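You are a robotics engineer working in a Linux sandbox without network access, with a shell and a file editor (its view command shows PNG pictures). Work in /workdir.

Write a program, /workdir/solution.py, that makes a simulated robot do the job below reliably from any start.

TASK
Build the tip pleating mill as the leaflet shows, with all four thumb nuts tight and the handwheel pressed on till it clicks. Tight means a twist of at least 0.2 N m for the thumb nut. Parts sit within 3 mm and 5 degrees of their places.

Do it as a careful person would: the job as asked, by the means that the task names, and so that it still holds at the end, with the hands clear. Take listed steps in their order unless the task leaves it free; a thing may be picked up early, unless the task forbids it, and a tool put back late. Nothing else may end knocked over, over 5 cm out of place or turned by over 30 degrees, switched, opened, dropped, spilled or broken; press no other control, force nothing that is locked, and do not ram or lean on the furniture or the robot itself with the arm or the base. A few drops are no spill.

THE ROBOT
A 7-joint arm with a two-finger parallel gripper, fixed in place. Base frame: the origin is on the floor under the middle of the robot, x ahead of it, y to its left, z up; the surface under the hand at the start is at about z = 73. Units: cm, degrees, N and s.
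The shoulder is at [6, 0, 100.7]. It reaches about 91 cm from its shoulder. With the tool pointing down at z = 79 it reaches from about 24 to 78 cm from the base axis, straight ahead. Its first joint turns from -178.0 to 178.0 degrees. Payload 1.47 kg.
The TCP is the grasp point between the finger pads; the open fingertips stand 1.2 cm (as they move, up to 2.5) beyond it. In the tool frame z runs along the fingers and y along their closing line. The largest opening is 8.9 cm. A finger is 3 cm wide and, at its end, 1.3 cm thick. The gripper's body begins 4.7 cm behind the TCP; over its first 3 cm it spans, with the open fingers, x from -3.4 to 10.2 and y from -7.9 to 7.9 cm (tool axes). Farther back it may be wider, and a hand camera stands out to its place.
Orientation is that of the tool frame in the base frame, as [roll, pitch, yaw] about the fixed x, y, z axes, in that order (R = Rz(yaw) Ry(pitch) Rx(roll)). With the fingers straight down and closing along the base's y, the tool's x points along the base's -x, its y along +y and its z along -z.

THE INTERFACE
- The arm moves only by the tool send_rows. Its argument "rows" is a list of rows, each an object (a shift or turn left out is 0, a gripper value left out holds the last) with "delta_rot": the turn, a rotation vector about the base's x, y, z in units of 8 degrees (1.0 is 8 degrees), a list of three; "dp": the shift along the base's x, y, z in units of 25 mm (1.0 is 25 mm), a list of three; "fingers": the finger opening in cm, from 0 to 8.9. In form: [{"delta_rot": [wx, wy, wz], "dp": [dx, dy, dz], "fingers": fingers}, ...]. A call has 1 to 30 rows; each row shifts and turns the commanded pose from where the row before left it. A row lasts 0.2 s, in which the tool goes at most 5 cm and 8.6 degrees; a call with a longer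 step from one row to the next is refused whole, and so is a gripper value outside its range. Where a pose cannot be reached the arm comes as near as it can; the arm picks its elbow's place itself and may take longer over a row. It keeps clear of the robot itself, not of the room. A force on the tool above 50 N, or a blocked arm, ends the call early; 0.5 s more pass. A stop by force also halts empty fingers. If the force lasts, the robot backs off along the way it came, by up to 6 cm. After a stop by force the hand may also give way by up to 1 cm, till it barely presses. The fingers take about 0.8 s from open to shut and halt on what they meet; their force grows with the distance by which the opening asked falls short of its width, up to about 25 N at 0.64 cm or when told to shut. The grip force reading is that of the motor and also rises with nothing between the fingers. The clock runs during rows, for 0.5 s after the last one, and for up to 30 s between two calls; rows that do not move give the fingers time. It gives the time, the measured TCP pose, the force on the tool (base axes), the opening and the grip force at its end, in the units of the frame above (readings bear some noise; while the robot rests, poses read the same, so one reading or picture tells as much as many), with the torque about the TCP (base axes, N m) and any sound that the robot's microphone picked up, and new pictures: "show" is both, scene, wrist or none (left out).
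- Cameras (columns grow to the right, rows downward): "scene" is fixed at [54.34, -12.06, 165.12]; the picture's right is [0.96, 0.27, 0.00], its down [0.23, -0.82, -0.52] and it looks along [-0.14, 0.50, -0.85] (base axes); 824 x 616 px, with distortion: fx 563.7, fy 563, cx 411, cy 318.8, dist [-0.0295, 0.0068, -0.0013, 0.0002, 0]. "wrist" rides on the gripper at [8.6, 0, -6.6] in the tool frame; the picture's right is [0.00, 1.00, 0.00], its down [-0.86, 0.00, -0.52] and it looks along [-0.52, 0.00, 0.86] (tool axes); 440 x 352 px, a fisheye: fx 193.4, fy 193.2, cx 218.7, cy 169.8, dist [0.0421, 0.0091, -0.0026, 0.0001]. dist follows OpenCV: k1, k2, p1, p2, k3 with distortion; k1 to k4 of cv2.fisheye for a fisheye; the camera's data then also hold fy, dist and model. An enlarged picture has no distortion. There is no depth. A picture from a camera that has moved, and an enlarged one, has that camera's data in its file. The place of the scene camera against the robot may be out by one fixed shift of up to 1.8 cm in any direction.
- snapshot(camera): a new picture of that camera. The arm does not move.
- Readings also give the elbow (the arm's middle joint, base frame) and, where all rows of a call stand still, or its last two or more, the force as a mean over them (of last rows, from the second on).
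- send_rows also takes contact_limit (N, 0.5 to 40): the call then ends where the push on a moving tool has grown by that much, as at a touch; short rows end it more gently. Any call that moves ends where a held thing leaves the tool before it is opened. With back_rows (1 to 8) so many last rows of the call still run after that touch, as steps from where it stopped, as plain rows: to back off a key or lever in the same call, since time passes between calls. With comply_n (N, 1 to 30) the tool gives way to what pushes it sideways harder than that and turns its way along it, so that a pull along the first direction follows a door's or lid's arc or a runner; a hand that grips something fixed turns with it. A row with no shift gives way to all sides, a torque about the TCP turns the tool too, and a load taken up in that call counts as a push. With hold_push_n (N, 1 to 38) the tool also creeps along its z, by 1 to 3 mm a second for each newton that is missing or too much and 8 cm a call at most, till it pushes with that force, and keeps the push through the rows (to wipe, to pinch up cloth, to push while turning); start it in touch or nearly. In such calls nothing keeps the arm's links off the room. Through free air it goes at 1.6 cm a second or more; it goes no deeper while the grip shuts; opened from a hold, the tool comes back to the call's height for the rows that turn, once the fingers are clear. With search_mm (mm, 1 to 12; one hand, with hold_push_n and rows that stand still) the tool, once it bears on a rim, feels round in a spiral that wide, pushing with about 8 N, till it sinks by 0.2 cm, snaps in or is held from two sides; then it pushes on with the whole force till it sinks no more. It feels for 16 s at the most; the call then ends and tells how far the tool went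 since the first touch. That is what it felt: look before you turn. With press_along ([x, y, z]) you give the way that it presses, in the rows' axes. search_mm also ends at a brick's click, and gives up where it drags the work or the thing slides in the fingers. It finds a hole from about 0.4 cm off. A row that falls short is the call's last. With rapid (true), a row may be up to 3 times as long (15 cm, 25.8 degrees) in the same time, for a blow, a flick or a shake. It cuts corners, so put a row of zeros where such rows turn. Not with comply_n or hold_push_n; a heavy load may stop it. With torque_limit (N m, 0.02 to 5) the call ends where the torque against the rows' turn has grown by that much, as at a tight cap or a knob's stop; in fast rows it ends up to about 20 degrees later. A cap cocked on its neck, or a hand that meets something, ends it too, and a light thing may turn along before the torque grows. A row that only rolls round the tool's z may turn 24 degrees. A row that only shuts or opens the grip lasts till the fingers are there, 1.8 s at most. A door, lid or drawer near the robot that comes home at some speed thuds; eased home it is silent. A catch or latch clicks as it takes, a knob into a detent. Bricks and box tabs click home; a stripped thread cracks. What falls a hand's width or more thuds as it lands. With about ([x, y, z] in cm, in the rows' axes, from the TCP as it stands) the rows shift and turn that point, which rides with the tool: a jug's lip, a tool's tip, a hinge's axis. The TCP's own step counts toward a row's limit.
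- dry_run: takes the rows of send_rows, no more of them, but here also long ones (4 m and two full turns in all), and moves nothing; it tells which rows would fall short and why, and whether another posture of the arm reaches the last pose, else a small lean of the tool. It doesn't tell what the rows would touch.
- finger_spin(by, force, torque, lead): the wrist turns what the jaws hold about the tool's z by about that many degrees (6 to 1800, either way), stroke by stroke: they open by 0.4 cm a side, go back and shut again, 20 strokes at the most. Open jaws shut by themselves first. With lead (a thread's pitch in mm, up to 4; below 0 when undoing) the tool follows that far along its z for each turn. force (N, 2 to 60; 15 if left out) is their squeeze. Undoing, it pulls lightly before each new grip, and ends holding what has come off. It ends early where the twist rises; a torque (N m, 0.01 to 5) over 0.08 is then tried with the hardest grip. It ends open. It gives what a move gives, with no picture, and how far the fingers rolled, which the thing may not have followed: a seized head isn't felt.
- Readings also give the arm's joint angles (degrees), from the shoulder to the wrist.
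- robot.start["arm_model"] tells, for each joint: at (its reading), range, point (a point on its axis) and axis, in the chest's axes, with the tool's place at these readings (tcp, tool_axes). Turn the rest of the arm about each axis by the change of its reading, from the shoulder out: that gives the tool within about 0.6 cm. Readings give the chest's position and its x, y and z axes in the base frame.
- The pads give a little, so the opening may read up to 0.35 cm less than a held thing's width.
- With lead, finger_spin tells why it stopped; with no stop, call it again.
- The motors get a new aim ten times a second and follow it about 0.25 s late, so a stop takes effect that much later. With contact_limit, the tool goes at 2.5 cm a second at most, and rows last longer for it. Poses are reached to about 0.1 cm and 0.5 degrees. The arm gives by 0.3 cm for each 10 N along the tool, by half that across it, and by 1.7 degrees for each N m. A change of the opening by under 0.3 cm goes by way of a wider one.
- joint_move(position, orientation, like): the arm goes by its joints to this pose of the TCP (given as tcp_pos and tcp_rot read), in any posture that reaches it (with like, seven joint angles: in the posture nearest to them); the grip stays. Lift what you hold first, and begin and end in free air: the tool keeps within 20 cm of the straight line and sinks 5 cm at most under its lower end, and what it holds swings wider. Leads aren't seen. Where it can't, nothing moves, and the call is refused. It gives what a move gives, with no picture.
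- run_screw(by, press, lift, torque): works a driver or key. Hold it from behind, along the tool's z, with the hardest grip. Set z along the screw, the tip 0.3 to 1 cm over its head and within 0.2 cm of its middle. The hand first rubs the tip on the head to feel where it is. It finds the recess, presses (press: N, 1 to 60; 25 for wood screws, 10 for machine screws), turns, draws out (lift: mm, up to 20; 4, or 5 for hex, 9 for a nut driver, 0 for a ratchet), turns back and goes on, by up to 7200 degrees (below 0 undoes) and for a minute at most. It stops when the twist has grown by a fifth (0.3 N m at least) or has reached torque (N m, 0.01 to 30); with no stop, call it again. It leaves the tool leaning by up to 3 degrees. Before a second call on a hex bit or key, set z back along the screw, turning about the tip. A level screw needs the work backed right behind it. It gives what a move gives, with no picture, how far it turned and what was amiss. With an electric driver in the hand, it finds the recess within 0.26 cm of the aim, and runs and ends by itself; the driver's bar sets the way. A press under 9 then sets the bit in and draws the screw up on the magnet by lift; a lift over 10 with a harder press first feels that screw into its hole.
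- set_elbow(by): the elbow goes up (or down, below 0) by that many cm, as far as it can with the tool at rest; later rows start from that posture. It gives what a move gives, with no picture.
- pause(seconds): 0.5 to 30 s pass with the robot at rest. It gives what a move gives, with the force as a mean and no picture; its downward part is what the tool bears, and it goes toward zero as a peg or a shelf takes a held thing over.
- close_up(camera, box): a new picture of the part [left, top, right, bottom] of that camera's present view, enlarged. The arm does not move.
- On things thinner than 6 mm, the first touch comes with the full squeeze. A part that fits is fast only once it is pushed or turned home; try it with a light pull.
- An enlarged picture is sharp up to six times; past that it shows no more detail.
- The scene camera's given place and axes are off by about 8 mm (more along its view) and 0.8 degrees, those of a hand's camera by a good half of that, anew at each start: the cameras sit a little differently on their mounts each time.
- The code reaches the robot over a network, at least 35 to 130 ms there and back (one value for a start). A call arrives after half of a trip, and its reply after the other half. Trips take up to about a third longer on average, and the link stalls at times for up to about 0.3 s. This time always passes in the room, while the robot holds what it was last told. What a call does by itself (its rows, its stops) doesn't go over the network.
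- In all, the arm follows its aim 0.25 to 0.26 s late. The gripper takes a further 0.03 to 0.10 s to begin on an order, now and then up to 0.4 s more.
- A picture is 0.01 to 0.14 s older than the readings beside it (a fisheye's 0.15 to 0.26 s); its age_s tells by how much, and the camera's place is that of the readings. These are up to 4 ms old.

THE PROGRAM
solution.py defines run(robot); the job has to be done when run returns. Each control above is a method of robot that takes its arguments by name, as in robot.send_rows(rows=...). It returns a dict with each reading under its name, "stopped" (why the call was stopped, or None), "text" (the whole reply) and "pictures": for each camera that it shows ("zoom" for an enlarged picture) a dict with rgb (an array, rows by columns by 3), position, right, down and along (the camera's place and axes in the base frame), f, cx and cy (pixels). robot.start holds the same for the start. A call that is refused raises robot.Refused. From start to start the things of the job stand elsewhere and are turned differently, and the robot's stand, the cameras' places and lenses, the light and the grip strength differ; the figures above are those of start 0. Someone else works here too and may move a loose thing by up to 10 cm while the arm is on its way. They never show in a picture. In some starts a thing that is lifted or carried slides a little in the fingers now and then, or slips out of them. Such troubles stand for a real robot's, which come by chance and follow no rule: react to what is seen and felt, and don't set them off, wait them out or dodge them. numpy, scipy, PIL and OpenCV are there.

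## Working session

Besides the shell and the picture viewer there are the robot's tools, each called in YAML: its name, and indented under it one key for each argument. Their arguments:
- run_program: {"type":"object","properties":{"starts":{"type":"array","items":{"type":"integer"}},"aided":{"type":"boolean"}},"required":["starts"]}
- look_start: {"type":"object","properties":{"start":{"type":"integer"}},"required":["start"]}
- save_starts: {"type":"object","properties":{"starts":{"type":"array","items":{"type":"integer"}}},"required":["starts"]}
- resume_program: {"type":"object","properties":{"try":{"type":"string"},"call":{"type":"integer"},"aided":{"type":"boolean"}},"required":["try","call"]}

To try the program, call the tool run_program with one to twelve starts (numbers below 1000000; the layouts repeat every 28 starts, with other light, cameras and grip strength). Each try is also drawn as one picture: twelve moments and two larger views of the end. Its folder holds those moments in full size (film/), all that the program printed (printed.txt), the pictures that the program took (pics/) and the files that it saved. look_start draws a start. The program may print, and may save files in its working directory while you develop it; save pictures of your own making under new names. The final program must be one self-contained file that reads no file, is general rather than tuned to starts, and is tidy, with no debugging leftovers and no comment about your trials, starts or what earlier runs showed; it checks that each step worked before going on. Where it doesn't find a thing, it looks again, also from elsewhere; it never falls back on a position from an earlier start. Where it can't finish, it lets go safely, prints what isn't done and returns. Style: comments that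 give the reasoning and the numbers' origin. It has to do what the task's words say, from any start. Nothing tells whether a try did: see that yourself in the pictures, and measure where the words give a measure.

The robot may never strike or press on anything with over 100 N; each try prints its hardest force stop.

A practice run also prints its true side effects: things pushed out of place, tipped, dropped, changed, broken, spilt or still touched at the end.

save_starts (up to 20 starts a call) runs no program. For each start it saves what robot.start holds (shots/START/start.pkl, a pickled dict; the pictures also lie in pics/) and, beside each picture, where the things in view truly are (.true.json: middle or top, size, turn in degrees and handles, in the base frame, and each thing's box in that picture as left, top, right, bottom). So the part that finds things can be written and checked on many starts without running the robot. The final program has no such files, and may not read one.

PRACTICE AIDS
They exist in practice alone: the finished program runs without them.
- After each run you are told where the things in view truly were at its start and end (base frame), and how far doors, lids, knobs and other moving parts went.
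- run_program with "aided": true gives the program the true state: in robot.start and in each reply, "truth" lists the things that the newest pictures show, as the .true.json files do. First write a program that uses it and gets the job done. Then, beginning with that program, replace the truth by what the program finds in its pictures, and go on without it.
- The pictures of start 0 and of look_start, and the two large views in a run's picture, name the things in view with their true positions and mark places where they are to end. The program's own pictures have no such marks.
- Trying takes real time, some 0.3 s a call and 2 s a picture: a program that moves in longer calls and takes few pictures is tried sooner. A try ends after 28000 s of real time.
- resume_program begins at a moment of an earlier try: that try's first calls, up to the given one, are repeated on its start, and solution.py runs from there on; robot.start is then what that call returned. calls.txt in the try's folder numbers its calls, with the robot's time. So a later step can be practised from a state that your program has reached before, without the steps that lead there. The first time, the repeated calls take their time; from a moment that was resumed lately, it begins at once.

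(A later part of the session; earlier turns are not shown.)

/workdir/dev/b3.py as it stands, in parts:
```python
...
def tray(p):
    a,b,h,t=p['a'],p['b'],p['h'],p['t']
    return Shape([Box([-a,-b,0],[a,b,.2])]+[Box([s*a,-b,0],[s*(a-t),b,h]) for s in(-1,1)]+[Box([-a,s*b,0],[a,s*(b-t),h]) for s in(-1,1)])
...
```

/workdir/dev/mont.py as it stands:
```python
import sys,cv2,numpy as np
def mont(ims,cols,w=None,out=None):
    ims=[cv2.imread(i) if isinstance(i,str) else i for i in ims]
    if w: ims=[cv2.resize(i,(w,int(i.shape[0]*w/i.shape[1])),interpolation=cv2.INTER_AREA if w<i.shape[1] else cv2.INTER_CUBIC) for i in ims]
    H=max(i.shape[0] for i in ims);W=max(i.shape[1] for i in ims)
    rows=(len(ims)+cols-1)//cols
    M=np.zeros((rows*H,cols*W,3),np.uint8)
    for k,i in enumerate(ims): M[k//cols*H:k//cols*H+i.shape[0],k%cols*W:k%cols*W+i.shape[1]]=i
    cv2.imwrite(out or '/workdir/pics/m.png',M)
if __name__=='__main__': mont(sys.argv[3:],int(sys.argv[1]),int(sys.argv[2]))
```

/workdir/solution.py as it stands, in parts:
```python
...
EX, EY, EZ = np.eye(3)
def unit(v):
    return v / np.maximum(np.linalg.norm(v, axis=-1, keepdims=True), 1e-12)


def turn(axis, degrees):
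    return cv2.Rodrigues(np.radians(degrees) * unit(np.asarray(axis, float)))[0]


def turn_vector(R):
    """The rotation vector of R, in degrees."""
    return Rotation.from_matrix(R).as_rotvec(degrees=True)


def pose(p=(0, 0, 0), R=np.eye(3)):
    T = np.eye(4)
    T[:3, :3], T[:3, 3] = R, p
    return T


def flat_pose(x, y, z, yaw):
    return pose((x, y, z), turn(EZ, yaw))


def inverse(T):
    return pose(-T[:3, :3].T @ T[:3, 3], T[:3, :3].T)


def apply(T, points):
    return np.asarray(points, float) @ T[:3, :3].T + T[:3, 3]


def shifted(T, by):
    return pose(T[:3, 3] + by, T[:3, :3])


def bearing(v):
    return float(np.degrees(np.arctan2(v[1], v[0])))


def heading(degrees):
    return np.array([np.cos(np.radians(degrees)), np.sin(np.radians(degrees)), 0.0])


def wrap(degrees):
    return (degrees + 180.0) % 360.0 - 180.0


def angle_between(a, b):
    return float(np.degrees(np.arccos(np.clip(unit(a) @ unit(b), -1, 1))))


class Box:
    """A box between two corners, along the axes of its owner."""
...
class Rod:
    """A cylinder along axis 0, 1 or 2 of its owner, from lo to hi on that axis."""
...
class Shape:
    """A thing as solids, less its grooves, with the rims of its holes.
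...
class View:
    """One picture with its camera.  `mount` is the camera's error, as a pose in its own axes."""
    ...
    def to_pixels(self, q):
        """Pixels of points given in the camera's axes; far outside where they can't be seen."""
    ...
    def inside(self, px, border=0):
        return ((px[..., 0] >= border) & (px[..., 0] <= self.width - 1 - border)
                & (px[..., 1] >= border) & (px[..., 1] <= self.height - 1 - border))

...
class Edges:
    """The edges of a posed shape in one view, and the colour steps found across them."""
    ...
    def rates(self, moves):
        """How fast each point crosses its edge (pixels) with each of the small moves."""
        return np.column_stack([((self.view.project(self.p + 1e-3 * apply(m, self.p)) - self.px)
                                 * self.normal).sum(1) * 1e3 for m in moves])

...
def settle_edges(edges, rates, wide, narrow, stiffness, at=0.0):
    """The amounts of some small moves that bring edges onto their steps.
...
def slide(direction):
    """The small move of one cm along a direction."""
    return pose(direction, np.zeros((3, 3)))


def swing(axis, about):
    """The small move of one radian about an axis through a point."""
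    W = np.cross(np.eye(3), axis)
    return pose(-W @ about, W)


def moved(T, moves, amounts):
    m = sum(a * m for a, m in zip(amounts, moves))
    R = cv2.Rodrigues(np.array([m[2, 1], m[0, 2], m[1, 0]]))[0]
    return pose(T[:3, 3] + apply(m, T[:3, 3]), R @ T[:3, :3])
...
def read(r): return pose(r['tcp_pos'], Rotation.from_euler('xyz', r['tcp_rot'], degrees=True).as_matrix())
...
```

View /workdir/pics/m.png

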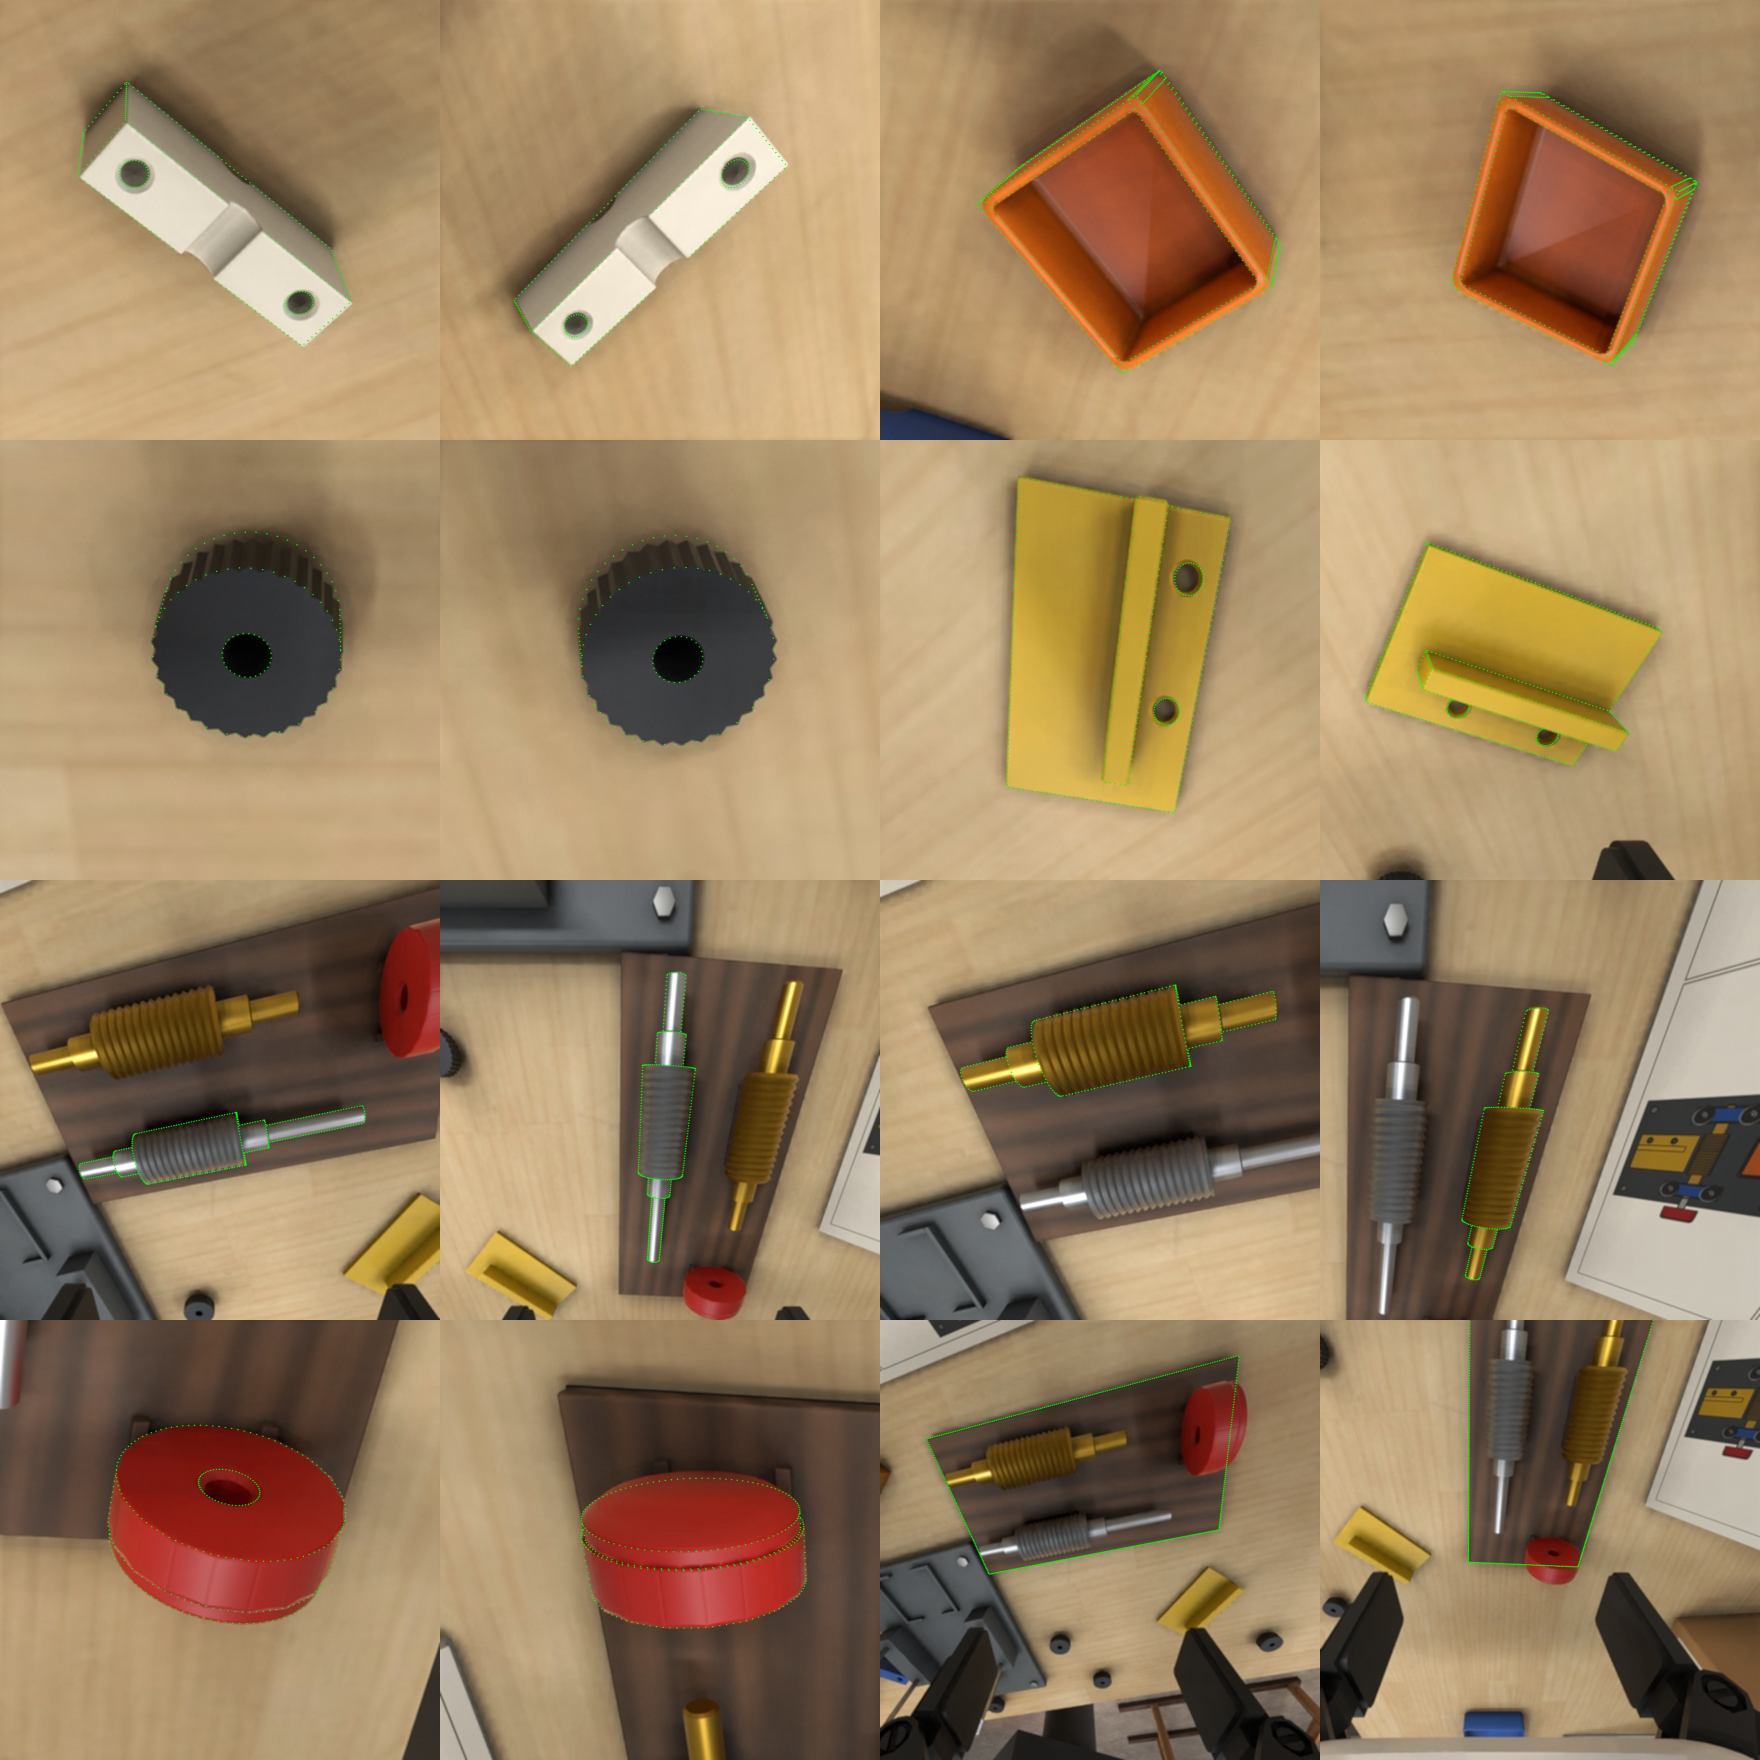

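```bash
cd /workdir; cat > src/20_kit.py <<'E'


# ----------------------------------------------------------------------------
# The kit and the hand.  All sizes were measured in enlarged pictures from
# several sides.  The mill's axes: z up from the bench, x along the rollers
# toward the handwheel, y from the feed guide toward the catch tray.
# ----------------------------------------------------------------------------
SIDES = (-1, 1)
STUD_X, STUD_Y, STUD_TOP = 5.6, 2.8, 11.35
PLATE_TOP, PLINTH_TOP, POST_TOP, PIN_TOP = 1.2, 3.6, 6.05, 7.15
STUDS = [(i * STUD_X, j * STUD_Y) for j in SIDES[::-1] for i in SIDES]
POSTS = [(-1.9, -5.2), (-1.9, -8.8)]
SHAFT_END = 10.0

BASE = Shape(
    [Box((-7.95, -11.45, 0), (7.95, 10.95, PLATE_TOP)), Box((1.42, -7.78, PLATE_TOP), (2.38, -6.22, POST_TOP))]
    + [Box((s * 4.53, -3.96, PLATE_TOP), (s * 6.67, 3.96, PLINTH_TOP)) for s in SIDES]
    + [Box((s * 2.96, 4.28, PLATE_TOP), (s * 3.24, 10.12, 1.88)) for s in SIDES]
    + [Box((s * 1.0, y, PLATE_TOP), (s * 2.96, y + 0.28, 1.88)) for s in SIDES for y in (4.28, 9.84)]
    + [Rod(2, at, 0.29, PLINTH_TOP, STUD_TOP) for at in STUDS]
    + [Rod(2, at, 0.79, PLATE_TOP, POST_TOP) for at in POSTS]
    + [Rod(2, at, 0.29, POST_TOP, PIN_TOP) for at in POSTS])
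BOARD = Shape([Box((-11.5, -6, 0), (11.5, 6, 0.73))])


def block_shape(height, groove_heights):
    """A bearing block along y, standing on z = 0, with its two holes and its half bearings."""
    return Shape([Box((-0.89, -3.79, 0), (0.89, 3.79, height))],
                 rims=[((0, s * STUD_Y, z), 2, side, 0.34) for s in SIDES for z, side in ((0.1, -1), (height - 0.1, 1))],
                 grooves=[Rod(0, (0, z), 0.53, -1, 1) for z in groove_heights])


def roller_shape(right_end):
    return Shape([Rod(0, (0, 0), 1.5, -3, 3), Rod(0, (0, 0), 0.8, -4.5, 4.5), Rod(0, (0, 0), 0.49, -6.83, right_end)])


SHAPES = {
    "brown block": block_shape(1.5, [1.5]),
    "white block": block_shape(3.0, [0, 3.0]),
    "blue block": block_shape(2.0, [0]),
    "steel roller": roller_shape(9.94),
    "brass roller": roller_shape(6.83),
    "thumb nut": Shape([Rod(2, (0, 0), 1.27, 0.38, 1.5)], rims=[((0, 0, 1.5), 2, 1, 0.33)],
                       plain=[Rod(2, (0, 0), 0.7, 0, 0.38)]),
    "handwheel": Shape([Rod(0, (0, 0), 2.49, 0, 1.38), Rod(0, (0, 0), 2.41, 1.38, 1.78)],
                       rims=[((0, 0, 0), 0, -1, 0.67)], plain=[Rod(0, (0, 0), 1.7, 1.78, 2.08)]),
    "catch tray": Shape([Box((s * 2.77, -2.2, 0), (s * 2.51, 2.2, 3)) for s in SIDES]
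                        + [Box((-2.5, s * 2.47, 0), (2.5, s * 2.21, 3)) for s in SIDES],
                        plain=[Box((-2.6, -2.3, 0), (2.6, 2.3, 0.25))]),
    "feed guide": Shape([Box((-2.8, -4.2, 0), (2.8, 4.2, 0.48)), Box((-1.09, -4.2, 0.48), (-0.31, 2.96, 2.07))],
                        rims=[((-1.92, y, 0.48), 2, 1, 0.4) for y in (1.0, -2.6)]),
}

# The hand camera's place in the tool frame, as the pictures' data give it.
CAMERA = pose((8.63, 0, -6.62), np.column_stack([EY, unit(np.array([-0.8562, 0, -0.5167])),
                                                 unit(np.array([-0.5167, 0, 0.8562]))]))


def tip_length(opening):
    """How far the fingertips stand beyond the TCP: they swing on 5.5 cm links (fitted to touches of the bench)."""
    return np.sqrt(5.5 ** 2 - (opening / 2 - 0.9) ** 2) - 2.98


def finger_solids(opening):
    h, tip = opening / 2, tip_length(opening)
    out = []
    for s in SIDES:
        out += [Box((-1.55, s * h, tip - 4.7), (1.55, s * (h + 0.75), tip)),                  # pad
                Box((-0.85, s * (h + 0.7), tip - 4.7), (0.85, s * (h + 1.4), tip - 1.0)),     # its backing
                Box((-1.45, s * min(h + 0.2, 3.0), -4.7), (1.45, s * (h + 1.6), tip - 4.0)),  # inner link
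                Box((-1.1, s * (h + 1.4), -4.9), (1.1, s * (h + 3.3), min(tip - 4.9, -3.0)))]  # knuckle
    return out


HAND_BODY = [Box((-2.9, -5.3, -7.5), (2.9, 5.3, -4.7)), Box((-3.9, -5.3, -16), (3.9, 5.3, -7.5)),
             Box((-0.7, -8.7, -9.5), (0.7, 8.7, -4.7)), Box((-5.8, -1.8, -12.5), (-3, 1.8, -7.5)),
             Box((-4.6, -4.6, -30), (4.6, 4.6, -16))]
CAMERA_BODY = [Box((7.5, -1.4, -10.5), (11.2, 1.4, -6.4)), Box((3, -0.7, -13.5), (8.5, 0.7, -8.8))]


def hand_shape(opening):
    return Shape(finger_solids(opening) + HAND_BODY + CAMERA_BODY)


def hand_screen(opening):
    """What of the hand stands in the hand camera's view."""
    return Shape(finger_solids(opening) + HAND_BODY[:3])
E
cat > src/40_arm.py <<'E'


# ----------------------------------------------------------------------------
# The arm
# ----------------------------------------------------------------------------
def pointing_down(azimuth):
    """The tool's axes with the fingers down and the camera toward that bearing."""
    x = heading(azimuth)
    return np.column_stack([x, np.cross(-EZ, x), -EZ])


class Arm:
    """Sends poses as rows, keeps track of the commanded pose, and takes pictures."""
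    ROW_CM, ROW_DEGREES = 2.5, 8.0      # the rows' units
    SPIN_LIMIT = 160.0                  # the last joint ends at 175 degrees

    def __init__(self, robot):
        self.robot = robot
        self.mount = np.eye(4)          # the hand camera's mounting error, once it is known
        self.note(robot.start)
        self.aim = self.tool.copy()
        model = robot.start["arm_model"]
        shoulder, _, _, elbow, _, wrist, flange = np.array(model["point"])
        self.shoulder = shoulder + robot.start["chest position"]
        self.stretch = np.linalg.norm(elbow - shoulder) + np.linalg.norm(wrist - elbow)
        z = np.array(model["axis"][6])
        self.hand_length = (np.array(model["tcp"]) - wrist) @ z
        self.wrist_offset = np.linalg.norm(np.cross(flange - wrist, z))

    def note(self, reply):
        self.reply = reply
        self.tool = pose(reply["tcp_pos"], Rotation.from_euler("xyz", reply["tcp_rot"], degrees=True).as_matrix())
        self.opening = reply["opening"]
        self.force = np.array(reply.get("mean force", reply["contact_force"]))

    def slack(self, T):
        """By how much the arm could stretch further at pose T (cm); below 0 it is out of reach."""
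        z = T[:3, 2]
        back = self.shoulder - (T[:3, 3] - self.hand_length * z)
        along = back @ z
        return self.stretch - np.hypot(along, np.linalg.norm(back - along * z) - self.wrist_offset)

    def unfold(self, T):
        """A pose as bearing, radius and height from the shoulder, lean (2), and spin of the last joint."""
        d = T[:3, 3] - self.shoulder
        R = turn(EZ, -bearing(d)) @ T[:3, :3]
        lean = unit(np.cross(-EZ, R[:, 2])) * angle_between(-EZ, R[:, 2])
        upright = Rotation.from_rotvec(-lean, degrees=True).as_matrix() @ R
        return np.array([bearing(d), np.hypot(d[0], d[1]), d[2], lean[0], lean[1], bearing(upright[:, 0])])

    def fold(self, q):
        R = turn(EZ, q[0]) @ Rotation.from_rotvec([q[3], q[4], 0], degrees=True).as_matrix() @ pointing_down(q[5])
        return pose(self.shoulder + q[1] * heading(q[0]) + q[2] * EZ, R)

    def reaches(self, T, spare=0.7):
        q = self.unfold(T)
        return self.slack(T) > spare and abs(q[5]) < self.SPIN_LIMIT and q[1] > 24

    def arc(self, a, b, step=3.5):
        """Poses from a to b round the shoulder, never turning the last joint through its stop."""
        qa, qb = self.unfold(a), self.unfold(b)
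        if np.allclose(a, self.aim):
            last_joint = -self.reply["joint angles"][6]
            qa[5] = last_joint + wrap(qa[5] - last_joint)
        d = qb - qa
        length = np.linalg.norm([np.radians(d[0]) * max(qa[1], qb[1]), d[1], d[2]])
        angle = abs(d[0] + d[5]) + np.hypot(d[3], d[4]) + np.radians(abs(d[0])) * np.hypot(qa[3], qa[4])
        n = int(np.ceil(max(length / step, angle / 7.5, 1)))
        return [self.fold(qa + d * (i + 1) / n) for i in range(n)]

    @staticmethod
    def straight(a, b, step=3.5):
        w = turn_vector(b[:3, :3] @ a[:3, :3].T)
        n = int(np.ceil(max(np.linalg.norm(b[:3, 3] - a[:3, 3]) / step, np.linalg.norm(w) / 7.5, 1)))
        return [pose(a[:3, 3] + t * (b[:3, 3] - a[:3, 3]),
                     Rotation.from_rotvec(t * w, degrees=True).as_matrix() @ a[:3, :3])
                for t in np.arange(1, n + 1) / n]

    def rows(self, poses):
        rows, last = [], self.aim
        for T in poses:
            w = turn_vector(T[:3, :3] @ last[:3, :3].T)
            rows.append({"dp": ((T[:3, 3] - last[:3, 3]) / self.ROW_CM).tolist(),
                         "delta_rot": (w / self.ROW_DEGREES).tolist()})
            last = T
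        return rows

    def follow(self, poses, fingers=None, rest=0, **options):
        """Go through the poses.  Returns why the arm stopped on the way, or None."""
        poses = list(poses) + [poses[-1]] * rest
        for i in range(0, len(poses), 30):
            rows = self.rows(poses[i:i + 30])
            if fingers is not None:
                rows[0]["fingers"] = float(fingers)
            self.note(self.robot.send_rows(rows=rows, **options))
            self.track(poses[i:i + 30][-1])
            if self.reply["stopped"]:
                return self.reply["stopped"]
        return None

    def track(self, wanted):
        """Update the commanded pose.  The arm scatters about it by 0.04 cm and 0.15 degrees,
        so a reading near it only nudges it; after a stop the reading is all there is."""
        off, w = self.tool[:3, 3] - wanted[:3, 3], turn_vector(self.tool[:3, :3] @ wanted[:3, :3].T)
        near = not self.reply["stopped"] and np.linalg.norm(off) < 0.3
        self.aim = pose(wanted[:3, 3] + (0.3 if near else 1) * off,
                        Rotation.from_rotvec(w * (0.2 if near and np.linalg.norm(w) < 0.8 else 1),
                                             degrees=True).as_matrix() @ wanted[:3, :3])

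    def move(self, T, step=3.5, **options):
        return self.follow(self.straight(self.aim, T, step), **options)

    def grip(self, opening):
        self.note(self.robot.send_rows(rows=[{"fingers": float(opening)}]))
        return self.opening

    def wait(self, seconds=0.6):
        self.note(self.robot.pause(seconds=seconds))

    def view(self, picture):
        tool = View(picture).given @ inverse(CAMERA)
        view = View(picture, self.mount, (hand_screen(self.opening), tool))
        view.tool = tool
        return view

    def look(self):
        """The hand camera's whole picture."""
        return self.view(self.robot.snapshot(camera="wrist")["pictures"]["wrist"])

    def look_at(self, points, margin=5):
        """An enlarged picture of the hand camera round some points; None if they are out of view."""
        lens = View(self.robot.start["pictures"]["wrist"])
        px = lens.to_pixels(apply(inverse(self.tool @ CAMERA @ self.mount), points))
        px = px[lens.inside(px, 2)]
        if len(px) < 0.5 * len(points):
            return None
        mid, half = (px.min(0) + px.max(0)) / 2, np.maximum((px.max(0) - px.min(0)) / 2 + margin, 30)
        box = np.concatenate([np.maximum(mid - half, 0), np.minimum(mid + half, [lens.width, lens.height])])
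        return self.view(self.robot.close_up(camera="wrist", box=box.tolist())["pictures"]["zoom"])
E
cat > dev/exp5.py <<'E'
import re
def brief(a,tag):
    t=a.reply['text']; t=';'.join(l for l in t.split('\n') if not re.match('chest|elbow|joint|tcp_',l))
    print(tag,np.round(apply(inverse(B),a.tool[:3,3]),2),np.round(turn_vector(a.tool[:3,:3]@a.aim[:3,:3].T),1),t,'|',a.reply['stopped'])
B=flat_pose(43.818,39.642,73,-45.017)
MOUNT=pose([-0.383,0.439,0.217],Rotation.from_rotvec([0.023,0.093,-0.129],degrees=True).as_matrix())
def fit(a,name,T,dofs=(0,1,5)):
    v=a.look_at(apply(T,SHAPES[name].corners),12)
    for sp in (.3,.1,.05):
        mv=[[slide(EX),slide(EY),slide(EZ),0,0,swing(EZ,T[:3,3])][i] for i in dofs]
        e=Edges(v,SHAPES[name],T,3*sp,step=.15); T=moved(T,mv,settle_edges([e],[e.rates(mv)],sp,sp/2,np.ones(len(mv))))
    return T
def travel(a,T,z=92,**k):
    hi=lambda X: shifted(X,EZ*max(0,z-X[2,3]))
    p=a.straight(a.aim,hi(a.aim))+a.arc(hi(a.aim),hi(T))+a.straight(hi(T),T)
    s=a.follow(p,**k)
    if s or np.linalg.norm(a.tool[:3,3]-T[:3,3])>.3: brief(a,'TRAVEL')
def G(xy,tipz,az,w): return pose((*xy,tipz+tip_length(w)),pointing_down(az))
def best(a,T,g):
    c=[g,g@flat_pose(0,0,0,180)]
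    return min(c,key=lambda g:abs(a.unfold(T@g)[5]))
def pick(a,name,T,g,w,dofs=(0,1,5)):
    travel(a,shifted(T@g,EZ*7),fingers=min(w+1.6,8.9),rest=2)
    T=fit(a,name,T,dofs)
    a.move(shifted(T@g,EZ*2)); a.move(T@g,step=.5,contact_limit=5); brief(a,'at '+name)
    a.grip(0); brief(a,'gripped'); a.look_at(apply(T,SHAPES[name].corners))
    return inverse(T)@a.tool
def run(robot):
    a=Arm(robot); a.mount=MOUNT
    print(a.stretch,a.hand_length,a.wrist_offset)
    h=heading(-48)
    def put(name,T,g,w,to,zfree,dofs=(0,1,5),both=True):
        g=best(a,T,g) if both else g
        g2=pick(a,name,T,g,w,dofs)
        to=B@to
        if name.endswith('block'): to=min([to,to@flat_pose(0,0,0,180)],key=lambda t:abs(a.unfold(t@g)[5]))
        g2=pose(g2[:3,3]*[1,1,1],g[:3,:3]); 
        travel(a,shifted(to@g,EZ*(73+zfree-to[2,3])),rest=2); brief(a,'over')
        a.look_at(apply(a.tool@inverse(g),SHAPES[name].corners))
        a.move(shifted(to@g,-EZ*.3),step=.4,contact_limit=10); brief(a,'down want z %.2f'%((to@g)[2,3]-73))
        return to
    def leave(w):
        a.grip(w+.9); a.move(shifted(a.aim,EZ*6)); 
    for T,s in [(flat_pose(56.08,51.4,73,-104.6),1),(flat_pose(49.5,57.55,73,106),-1)]:
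        put('brown block',T,G((0,0),.75,90,1.8),1.8,flat_pose(s*5.6,0,3.6,0),12); leave(1.8)
    put('steel roller',flat_pose(62.14,35.165,75.28,-48.2),G((0,0),-.8,0,3),3,flat_pose(0,0,5.1,0),8); leave(3)
    for T,s in [(flat_pose(25.08,51.56,73,160),1)]:
        put('white block',T,G((0,0),1.5,90,1.8),1.8,flat_pose(s*5.6,0,5.1,0),12); leave(1.8)
    put('blue block',flat_pose(34.19,47.04,73,177.5),G((0,0),1.0,90,1.8),1.8,flat_pose(5.6,0,8.1,0),12); leave(1.8)
    put('thumb nut',flat_pose(46.55,19.76,73,0),G((0,0),.35,45,2.6),2.6,flat_pose(5.6,-2.8,10.1,45),12,(0,1),False)
    for i in range(4):
        a.note(robot.finger_spin(by=720,force=15,torque=.3,lead=1.0)); brief(a,'spin'); print(a.reply.keys())
        if a.reply['stopped']: break
    a.aim=a.tool.copy(); a.move(shifted(a.aim,EZ*6))
    T=flat_pose(73.564,30.183,76.35,-48.2)
    g=G((1.2,0),-.6,0,5); g=pose(R=turn(EX,14))@g
    print(a.slack(T@g))
    g2=pick(a,'handwheel',T,g,5)
    g=G((1.2,0),-.6,0,5)
    travel(a,B@flat_pose(10.6,0,5.1,0)@g,rest=2); brief(a,'before'); a.look_at(apply(a.tool@inverse(g),SHAPES['handwheel'].corners))
    for lim in (5,10,20,30):
        a.move(B@flat_pose(8.0,0,5.1,0)@g,step=.15,contact_limit=lim); brief(a,'press %d'%lim)
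        a.look_at(apply(a.tool@inverse(g),SHAPES['handwheel'].corners))
        if 'click' in a.reply['text']: break
    leave(5)
    a.look()
E
cat src/[1-4]*.py dev/exp5.py > solution.py
```

```text
(no output)
```

run_program:
  starts: [0]
  aided: true

```text
start 0: the program crashed; ended at 7 s after 2 calls; force stops 0; side effects: none; picture: runs/009_start0/film.png
truly, at the start (base frame, cm): brown bearing block middle [49.5, 57.5, 73.7], turned 106.0 degrees; brown bearing block middle [56.1, 51.3, 73.7], turned -105.0 degrees; white bearing block middle [25.1, 51.5, 74.5], turned 160.0 degrees; white bearing block middle [27.3, 72.7, 74.5], turned 93.0 degrees; blue bearing block middle [36.6, 72.5, 74.0], turned 137.0 degrees; blue bearing block middle [34.2, 47.0, 74.0], turned 177.0 degrees; steel roller middle [63.2, 33.9, 75.3], turned 42.0 degrees; brass roller middle [66.6, 39.1, 75.3], turned 42.0 degrees; feed guide middle [62.6, 16.7, 74.0], turned 91.0 degrees; catch tray middle [40.2, 61.5, 74.5], turned -168.0 degrees; handwheel middle [74.3, 29.4, 76.3], turned -138.0 degrees; thumb nut middle [63.2, 5.7, 73.7], turned -123.0 degrees; thumb nut middle [46.6, 19.7, 73.7], turned 138.0 degrees; thumb nut middle [33.2, 30.6, 73.7], turned -10.0 degrees; thumb nut middle [49.7, 28.1, 73.7], turned 35.0 degrees
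truly, at the end (base frame, cm): brown bearing block middle [49.5, 57.5, 73.7], turned 106.0 degrees; brown bearing block middle [56.1, 51.3, 73.7], turned -105.0 degrees; white bearing block middle [25.1, 51.5, 74.5], turned 160.0 degrees; white bearing block middle [27.3, 72.7, 74.5], turned 93.0 degrees; blue bearing block middle [36.6, 72.5, 74.0], turned 137.0 degrees; blue bearing block middle [34.2, 47.0, 74.0], turned 177.0 degrees; steel roller middle [63.2, 33.9, 75.3], turned 42.0 degrees; brass roller middle [66.6, 39.1, 75.3], turned 42.0 degrees; feed guide middle [62.6, 16.7, 74.0], turned 91.0 degrees; catch tray middle [40.2, 61.5, 74.5], turned -168.0 degrees; handwheel middle [74.3, 29.4, 76.3], turned -138.0 degrees; thumb nut middle [63.2, 5.7, 73.7], turned -123.0 degrees; thumb nut middle [46.6, 19.7, 73.7], turned 138.0 degrees; thumb nut middle [33.2, 30.6, 73.7], turned -10.0 degrees; thumb nut middle [49.7, 28.1, 73.7], turned 35.0 degrees; leaflet middle [69.2, 60.3, 86.3], turned -44.0 degrees
64.8888532774805 24.681159000000005 7.604338763826146
Traceback (most recent call last):
  File "solution.py", line 610, in run
    put('brown block',T,G((0,0),.75,90,1.8),1.8,flat_pose(s*5.6,0,3.6,0),12); leave(1.8)
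    ~~~^^^^^^^^^^^^^^^^^^^^^^^^^^^^^^^^^^^^^^^^^^^^^^^^^^^^^^^^^^^^^^^^^^^^^
  File "solution.py", line 599, in put
    g2=pick(a,name,T,g,w,dofs)
  File "solution.py", line 588, in pick
    travel(a,shifted(T@g,EZ*7),fingers=min(w+1.6,8.9),rest=2)
    ~~~~~~^^^^^^^^^^^^^^^^^^^^^^^^^^^^^^^^^^^^^^^^^^^^^^^^^^^
  File "solution.py", line 581, in travel
    s=a.follow(p,**k)
  File "solution.py", line 521, in follow
    self.note(self.robot.send_rows(rows=rows, **options))
              ~~~~~~~~~~~~~~~~~~~~^^^^^^^^^^^^^^^^^^^^^^
Refused: row 1 steps farther than a row can; nothing moved
```

```bash
cd /workdir; d=$(ls -d runs/* | tail -1); cat $d/printed.txt | sed 's/contact_force/F/;s/ft_torque/M/;s/finger_force/ff/;s/opening/o/' | cut -c1-330 | head -32
```

```text
64.8888532774805 24.681159000000005 7.604338763826146
Traceback (most recent call last):
  File "solution.py", line 610, in run
    put('brown block',T,G((0,0),.75,90,1.8),1.8,flat_pose(s*5.6,0,3.6,0),12); leave(1.8)
    ~~~^^^^^^^^^^^^^^^^^^^^^^^^^^^^^^^^^^^^^^^^^^^^^^^^^^^^^^^^^^^^^^^^^^^^^
  File "solution.py", line 599, in put
    g2=pick(a,name,T,g,w,dofs)
  File "solution.py", line 588, in pick
    travel(a,shifted(T@g,EZ*7),fingers=min(w+1.6,8.9),rest=2)
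    ~~~~~~^^^^^^^^^^^^^^^^^^^^^^^^^^^^^^^^^^^^^^^^^^^^^^^^^^^
  File "solution.py", line 581, in travel
    s=a.follow(p,**k)
  File "solution.py", line 521, in follow
    self.note(self.robot.send_rows(rows=rows, **options))
              ~~~~~~~~~~~~~~~~~~~~^^^^^^^^^^^^^^^^^^^^^^
Refused: row 1 steps farther than a row can; nothing moved
```

```bash
cd /workdir; python3 - <<'E'
s=open('src/40_arm.py').read()
s=s.replace('''        for i in range(0, len(poses), 30):
            rows = self.rows(poses[i:i + 30])
            if fingers is not None:
                rows[0]["fingers"] = float(fingers)
            self.note(self.robot.send_rows(rows=rows, **options))
            self.track(poses[i:i + 30][-1])
''','''        while poses:
            poses = self.straight(self.aim, poses[0], 4.8, 8.4) + poses[1:]
            part, poses = poses[:30], poses[30:]
            rows = self.rows(part)
            if fingers is not None:
                rows[0]["fingers"] = float(fingers)
            self.note(self.robot.send_rows(rows=rows, **options))
            self.track(part[-1])
''').replace('def straight(a, b, step=3.5):','def straight(a, b, step=3.5, degrees=7.5):').replace('np.linalg.norm(w) / 7.5','np.linalg.norm(w) / degrees')
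s=s.replace('''    def arc(self''','''    def drawn_in(self, T, spare=0.7):
        """The pose, brought toward the shoulder as far as it takes to reach it."""
        inward = -unit((T[:3, 3] - self.shoulder) * [1, 1, 0])
        for _ in range(4):
            T = shifted(T, inward * max(0.0, spare - self.slack(T)))
        return T

    def arc(self''').replace('return [self.fold(qa + d * (i + 1) / n) for i in range(n)]','return [self.drawn_in(self.fold(qa + d * (i + 1) / n), 0.3) for i in range(n)]')
open('src/40_arm.py','w').write(s)
s=open('dev/exp5.py').read()
s=s.replace("hi=lambda X: shifted(X,EZ*max(0,z-X[2,3]))","hi=lambda X: a.drawn_in(shifted(X,EZ*max(0,z-X[2,3])))")
s=s.replace("    travel(a,shifted(T@g,EZ*7),","    print('slack',a.slack(T@g))\n    travel(a,a.drawn_in(shifted(T@g,EZ*7),.3),")
s=s.replace("    a.move(shifted(T@g,EZ*2));","    a.move(a.drawn_in(shifted(T@g,EZ*3),.1));")
s=s.replace("    return inverse(T)@a.tool","    g2=inverse(T)@a.tool; a.move(a.drawn_in(shifted(a.aim,EZ*2.5),.1)); return g2")
open('dev/exp5.py','w').write(s)
E
cat src/[1-4]*.py dev/exp5.py > solution.py
```

```text
(no output)
```

run_program:
  starts: [0]
  aided: true

```text
start 0: the program ran to its end; ended at 301 s after 96 calls; force stops 0; side effects: mill nut is still touched; picture: runs/010_start0/film.png
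truly, at the start (base frame, cm): brown bearing block middle [49.5, 57.5, 73.7], turned 106.0 degrees; brown bearing block middle [56.1, 51.3, 73.7], turned -105.0 degrees; white bearing block middle [25.1, 51.5, 74.5], turned 160.0 degrees; white bearing block middle [27.3, 72.7, 74.5], turned 93.0 degrees; blue bearing block middle [36.6, 72.5, 74.0], turned 137.0 degrees; blue bearing block middle [34.2, 47.0, 74.0], turned 177.0 degrees; steel roller middle [63.2, 33.9, 75.3], turned 42.0 degrees; brass roller middle [66.6, 39.1, 75.3], turned 42.0 degrees; feed guide middle [62.6, 16.7, 74.0], turned 91.0 degrees; catch tray middle [40.2, 61.5, 74.5], turned -168.0 degrees; handwheel middle [74.3, 29.4, 76.3], turned -138.0 degrees; thumb nut middle [63.2, 5.7, 73.7], turned -123.0 degrees; thumb nut middle [46.6, 19.7, 73.7], turned 138.0 degrees; thumb nut middle [33.2, 30.6, 73.7], turned -10.0 degrees; thumb nut middle [49.7, 28.1, 73.7], turned 35.0 degrees
truly, at the end (base frame, cm): brown bearing block middle [39.8, 43.6, 77.3], turned 135.0 degrees; brown bearing block middle [47.8, 35.6, 77.3], turned -46.0 degrees; white bearing block middle [47.8, 35.7, 79.6], turned 135.0 degrees; white bearing block middle [27.3, 72.7, 74.5], turned 93.0 degrees; blue bearing block middle [36.6, 72.5, 74.0], turned 137.0 degrees; blue bearing block middle [47.8, 35.6, 82.1], turned 135.0 degrees; steel roller middle [44.8, 38.6, 78.1], turned 45.0 degrees; brass roller middle [66.6, 39.1, 75.3], turned 42.0 degrees; feed guide middle [62.6, 16.7, 74.0], turned 91.0 degrees; catch tray middle [40.2, 61.5, 74.5], turned -168.0 degrees; handwheel middle [50.6, 32.9, 78.1], turned -135.0 degrees; thumb nut middle [63.2, 5.7, 73.7], turned -123.0 degrees; thumb nut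 middle [45.8, 33.7, 83.8], turned 116.0 degrees; thumb nut middle [33.2, 30.6, 73.7], turned -10.0 degrees; thumb nut middle [49.7, 28.1, 73.7], turned 35.0 degrees; roller board middle [66.8, 34.6, 73.6], turned -48.0 degrees
;contact_force: [1.1, 0.2, -0.2];mean force: [-0.11, 0.3, 0.14];ft_torque: [0.01, -0.02, 0.02];opening: 3.92;finger_force: 0.0;fingers rolled: 720.0;strokes: 6 | None
dict_keys(['stopped', 'text', 'time', 'tcp_pos', 'tcp_rot', 'contact_force', 'mean force', 'ft_torque', 'opening', 'finger_force', 'joint angles', 'elbow', 'chest position', 'chest axes', 'fingers rolled', 'strokes', 'truth', 'pictures'])
spin [ 5.69 -2.8  12.79] [ 0.6  1.5 25.2] time: 273.3;contact_force: [0.5, 0.3, 0.6];mean force: [-0.19, 0.15, 0.07];ft_torque: [0.03, 0.01, 0.02];opening: 3.87;finger_force: 0.2;fingers rolled: 27.0;strokes: 2;stopped: the twist at the wrist rose to the torque asked for | the twist at the wrist rose to the torque asked for
dict_keys(['stopped', 'text', 'time', 'tcp_pos', 'tcp_rot', 'contact_force', 'mean force', 'ft_torque', 'opening', 'finger_force', 'joint angles', 'elbow', 'chest position', 'chest axes', 'fingers rolled', 'strokes', 'truth', 'pictures'])
3.927948469194412
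slack 3.927948469194412
at handwheel [28.84 13.9   5.07] [ 0.  -0.2  0.2] time: 282.8;contact_force: [-0.6, 0.5, 0.0];ft_torque: [-0.03, 0.04, 0.01];opening: 6.64;finger_force: 0.0 | None
gripped [28.81 13.91  5.07] [-0.  -0.2  0.2] time: 284.6;contact_force: [0.2, -0.8, 0.1];mean force: [-0.35, -0.39, 0.32];ft_torque: [0.01, -0.03, 0.0];opening: 5.02;finger_force: 24.6 | None
before [11.72 -0.07  6.82] [ 0.2  0.2 -0.1] time: 289.6;contact_force: [0.4, -0.1, -0.4];mean force: [0.19, -0.06, -1.27];ft_torque: [0.02, 0.01, 0.01];opening: 5.02;finger_force: 25.0 | None
press 5 [ 9.63 -0.03  6.82] [-0. -0.  0.] time: 294.2;contact_force: [0.9, 0.0, 0.6];ft_torque: [-0.03, -0.02, -0.03];opening: 5.02;finger_force: 24.8;heard: snap;stopped in row 18: the force on the tool changed by as much as was asked; the commanded pose now lies on the row's line, as far along as the tool got | stopped in row 18: the force on the tool changed by as much as was asked; the commanded pose now lies on the row's line, as far along as the tool got
press 10 [ 9.62 -0.03  6.83] [ 0.  0. -0.] time: 295.5;contact_force: [3.8, -4.8, 1.8];ft_torque: [-0.01, 0.02, 0.14];opening: 5.02;finger_force: 24.6 | None
press 20 [ 9.61 -0.02  6.82] [ 0. -0.  0.] time: 296.8;contact_force: [6.5, -9.3, 1.9];ft_torque: [-0.13, -0.06, 0.11];opening: 5.02;finger_force: 24.8 | None
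press 30 [ 9.6  -0.    6.82] [0. 0. 0.] time: 298.1;contact_force: [7.6, -11.2, 2.3];ft_torque: [-0.13, -0.16, 0.12];opening: 5.02;finger_force: 24.5 | None
```

```bash
cd /workdir; d=$(ls -d runs/* | tail -1); cat $d/printed.txt | sed 's/contact_force/F/;s/ft_torque/M/;s/finger_force/ff/;s/opening/o/' | cut -c1-250 | head -34
```

```text
64.8888532774805 24.681159000000005 7.604338763826146
slack 0.7294921667131575
at brown block [ 0.34 16.89  3.21] [-0.  -0.1 -0.1] time: 12.6;F: [0.5, -0.2, -0.8];M: [0.03, 0.03, 0.04];o: 3.39;ff: 0.0 | None
gripped [ 0.35 16.89  3.2 ] [-0.  -0.1 -0.1] time: 13.8;F: [-0.5, -0.5, -0.4];mean force: [-0.1, -0.04, -0.08];M: [-0.01, -0.03, -0.03];o: 1.81;ff: 25.1 | None
over [ 5.62 -0.08 15.22] [0.1 0.2 0. ] time: 18.7;F: [0.0, -0.2, -0.9];mean force: [0.0, 0.33, -1.64];M: [-0.02, 0.01, -0.01];o: 1.81;ff: 24.9 | None
down want z 6.87 [ 5.64 -0.03 13.14] [-0.  0. -0.] time: 21.0;F: [0.6, -0.4, -1.4];M: [0.01, 0.01, 0.02];o: 1.81;ff: 24.5;stopped in row 8: the force on the tool changed by as much as was asked; the commanded pose now lies on the row's line, as far a
slack 0.35402053803511535
at brown block [-8.69 16.73  3.27] [-0.   0.2 -0.1] time: 29.6;F: [-0.2, -0.4, -0.2];M: [0.0, 0.01, 0.01];o: 3.39;ff: 0.1 | None
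gripped [-8.68 16.75  3.32] [ 0.1  0.1 -0.1] time: 30.8;F: [0.8, 0.7, -0.4];mean force: [0.12, -0.27, 0.27];M: [0.02, -0.12, -0.03];o: 1.81;ff: 24.6 | None
over [-5.53  0.04 15.14] [-0.1 -0.1  0. ] time: 35.0;F: [-0.8, -0.5, -1.0];mean force: [-0.13, -0.09, -1.89];M: [-0.03, 0.0, -0.01];o: 1.81;ff: 24.8 | None
down want z 6.87 [-5.61  0.07  6.91] [ 0.  0. -0.] time: 40.1;F: [-0.6, -0.6, 2.5];M: [-0.1, 0.11, 0.03];o: 1.81;ff: 24.9 | None
slack 6.237794018583941
at steel roller [16.11  9.78  3.88] [-0.1  0.   0. ] time: 49.6;F: [-0.1, -0.9, -0.6];M: [0.03, -0.01, 0.02];o: 4.6;ff: 0.1 | None
gripped [16.11  9.8   3.88] [-0.1  0.   0. ] time: 50.8;F: [0.0, 0.7, 0.4];mean force: [0.17, 0.1, -0.07];M: [0.02, 0.02, 0.02];o: 2.92;ff: 25.0 | None
TRAVEL [-0.03  0.2  10.09] [-0.  0. -0.] time: 55.3;F: [0.9, -0.5, -4.5];mean force: [0.0, 0.47, -4.73];M: [0.05, 0.03, 0.0];o: 2.92;ff: 25.0 | None
over [-0.03  0.2  10.09] [-0.  0. -0.] time: 55.3;F: [0.9, -0.5, -4.5];mean force: [0.0, 0.47, -4.73];M: [0.05, 0.03, 0.0];o: 2.92;ff: 25.0 | None
down want z 6.79 [0.09 0.01 6.68] [ 0.2 -0.3 -0.1] time: 58.0;F: [-0.1, -0.3, -0.8];M: [-0.01, 0.05, -0.09];o: 2.92;ff: 25.2 | None
slack 17.51078966977566
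at white block [-21.65  -4.85   3.99] [0.  0.1 0.2] time: 69.2;F: [-0.3, -0.1, 0.2];M: [0.06, 0.03, 0.01];o: 3.36;ff: 0.1 | None
gripped [-21.67  -4.85   4.01] [0.  0.1 0.2] time: 70.3;F: [0.0, -0.6, 0.5];mean force: [-0.02, 0.0, 0.31];M: [0.01, 0.03, 0.0];o: 1.8;ff: 24.4 | None
over [5.54e+00 1.00e-02 1.60e+01] [-0.2 -0.2  0.2] time: 75.0;F: [-0.2, -1.4, -1.1];mean force: [-0.21, 0.47, -1.12];M: [-0.01, -0.03, 0.02];o: 1.8;ff: 25.2 | None
down want z 9.12 [5.62 0.08 9.12] [-0. -0.  0.] time: 79.3;F: [-1.4, -0.8, 5.6];M: [-0.09, 0.1, 0.03];o: 1.8;ff: 25.3 | None
slack 17.653530746252187
at blue block [-12.07  -1.58   3.53] [-0.1 -0.1  0.1] time: 88.0;F: [0.6, -0.8, 0.8];M: [0.0, 0.02, 0.01];o: 3.36;ff: 0.1 | None
gripped [-12.05  -1.57   3.53] [-0.1 -0.1  0.1] time: 89.2;F: [-0.7, -0.3, 0.6];mean force: [-0.12, -0.11, 0.15];M: [-0.04, -0.01, -0.02];o: 1.79;ff: 24.8 | None
over [ 5.72  0.04 15.6 ] [0.1 0.2 0.1] time: 93.4;F: [0.3, -0.1, -1.3];mean force: [0.02, 0.06, -0.89];M: [0.0, 0.0, -0.01];o: 1.79;ff: 24.7 | None
down want z 11.62 [ 5.65  0.04 11.63] [-0.  0.  0.] time: 96.3;F: [-0.8, -0.7, 3.7];M: [-0.09, 0.0, -0.04];o: 1.79;ff: 24.4 | None
slack 27.380028716286922
at thumb nut [ 15.9  -12.16   2.74] [0.1 0.1 0. ] time: 104.5;F: [-0.2, 0.3, 0.4];M: [-0.02, 0.03, 0.01];o: 4.22;ff: 0.0 | None
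gripped [ 15.9  -12.16   2.76] [0.1 0.1 0. ] time: 105.7;F: [-0.9, -0.1, -0.4];mean force: [-0.03, -0.09, 0.24];M: [0.01, 0.01, -0.02];o: 2.58;ff: 24.6 | None
over [ 5.63 -2.83 14.8 ] [ 0.1 -0.2 -0.1] time: 109.8;F: [-0.3, 0.7, -0.1];mean force: [0.05, 0.15, -0.29];M: [0.01, 0.04, 0.02];o: 2.58;ff: 24.9 | None
down want z 12.96 [ 5.64 -2.83 13.41] [0. 0. 0.] time: 111.6;F: [0.2, 0.7, 0.5];M: [0.02, 0.02, -0.01];o: 2.58;ff: 24.9;stopped in row 6: the force on the tool changed by as much as was asked; the commanded pose now lies on the row's line, as far alo
spin [ 5.66 -2.77 13.24] [  0.3  -0.3 179.8] time: 152.6;F: [-0.1, 0.4, -0.3];mean force: [0.0, 0.17, 0.08];M: [-0.01, 0.0, 0.0];o: 3.88;ff: 0.0;fingers rolled: 720.0;strokes: 5 | None
dict_keys(['stopped', 'text', 'time', 'tcp_pos', 'tcp_rot', 'F', 'mean force', 'M', 'o', 'ff', 'joint angles', 'elbow', 'chest position', 'chest axes', 'fingers rolled', 'strokes', 'truth', 'pictures'])
```

```bash
cd /workdir; d=$(ls -d runs/* | tail -1); grep ^spin $d/printed.txt | cut -c1-260; ls $d/pics/*.png | tr '\n' ' ' | sed 's#runs/010_start0/pics/##g'; python3 dev/mont.py 6 300 $(ls $d/pics/*zoom.png | tail -27 | sed -n '1,9p;10,12p;16,24p;27p') $(ls $d/pics/*wrist.png | tail -1)
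```

```text
spin [ 5.66 -2.77 13.24] [  0.3  -0.3 179.8] time: 152.6;contact_force: [-0.1, 0.4, -0.3];mean force: [0.0, 0.17, 0.08];ft_torque: [-0.01, 0.0, 0.0];opening: 3.88;finger_force: 0.0;fingers rolled: 720.0;strokes: 5 | None
spin [ 5.67 -2.81 13.03] [ 0.   1.4 -0.7] time: 210.3;contact_force: [-0.3, 0.9, 0.9];mean force: [-0.26, 0.08, 0.26];ft_torque: [0.04, 0.0, 0.01];opening: 3.88;finger_force: 0.2;fingers rolled: 720.0;strokes: 6 | None
spin [ 5.7  -2.79 12.76] [ 0.2  2.  -0.8] time: 259.9;contact_force: [1.1, 0.2, -0.2];mean force: [-0.11, 0.3, 0.14];ft_torque: [0.01, -0.02, 0.02];opening: 3.92;finger_force: 0.0;fingers rolled: 720.0;strokes: 6 | None
spin [ 5.69 -2.8  12.79] [ 0.6  1.5 25.2] time: 273.3;contact_force: [0.5, 0.3, 0.6];mean force: [-0.19, 0.15, 0.07];ft_torque: [0.03, 0.01, 0.02];opening: 3.87;finger_force: 0.2;fingers rolled: 27.0;strokes: 2;stopped: the twist at the wrist rose to the torqu
000_scene.png 000_wrist.png 004_zoom.png 009_zoom.png 012_zoom.png 019_zoom.png 023_zoom.png 027_zoom.png 034_zoom.png 038_zoom.png 042_zoom.png 049_zoom.png 053_zoom.png 057_zoom.png 064_zoom.png 068_zoom.png 072_zoom.png 079_zoom.png 083_zoom.png 087_zoom.png 099_zoom.png 103_zoom.png 107_zoom.png 109_zoom.png 111_zoom.png 113_zoom.png 115_zoom.png 118_wrist.png 
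```

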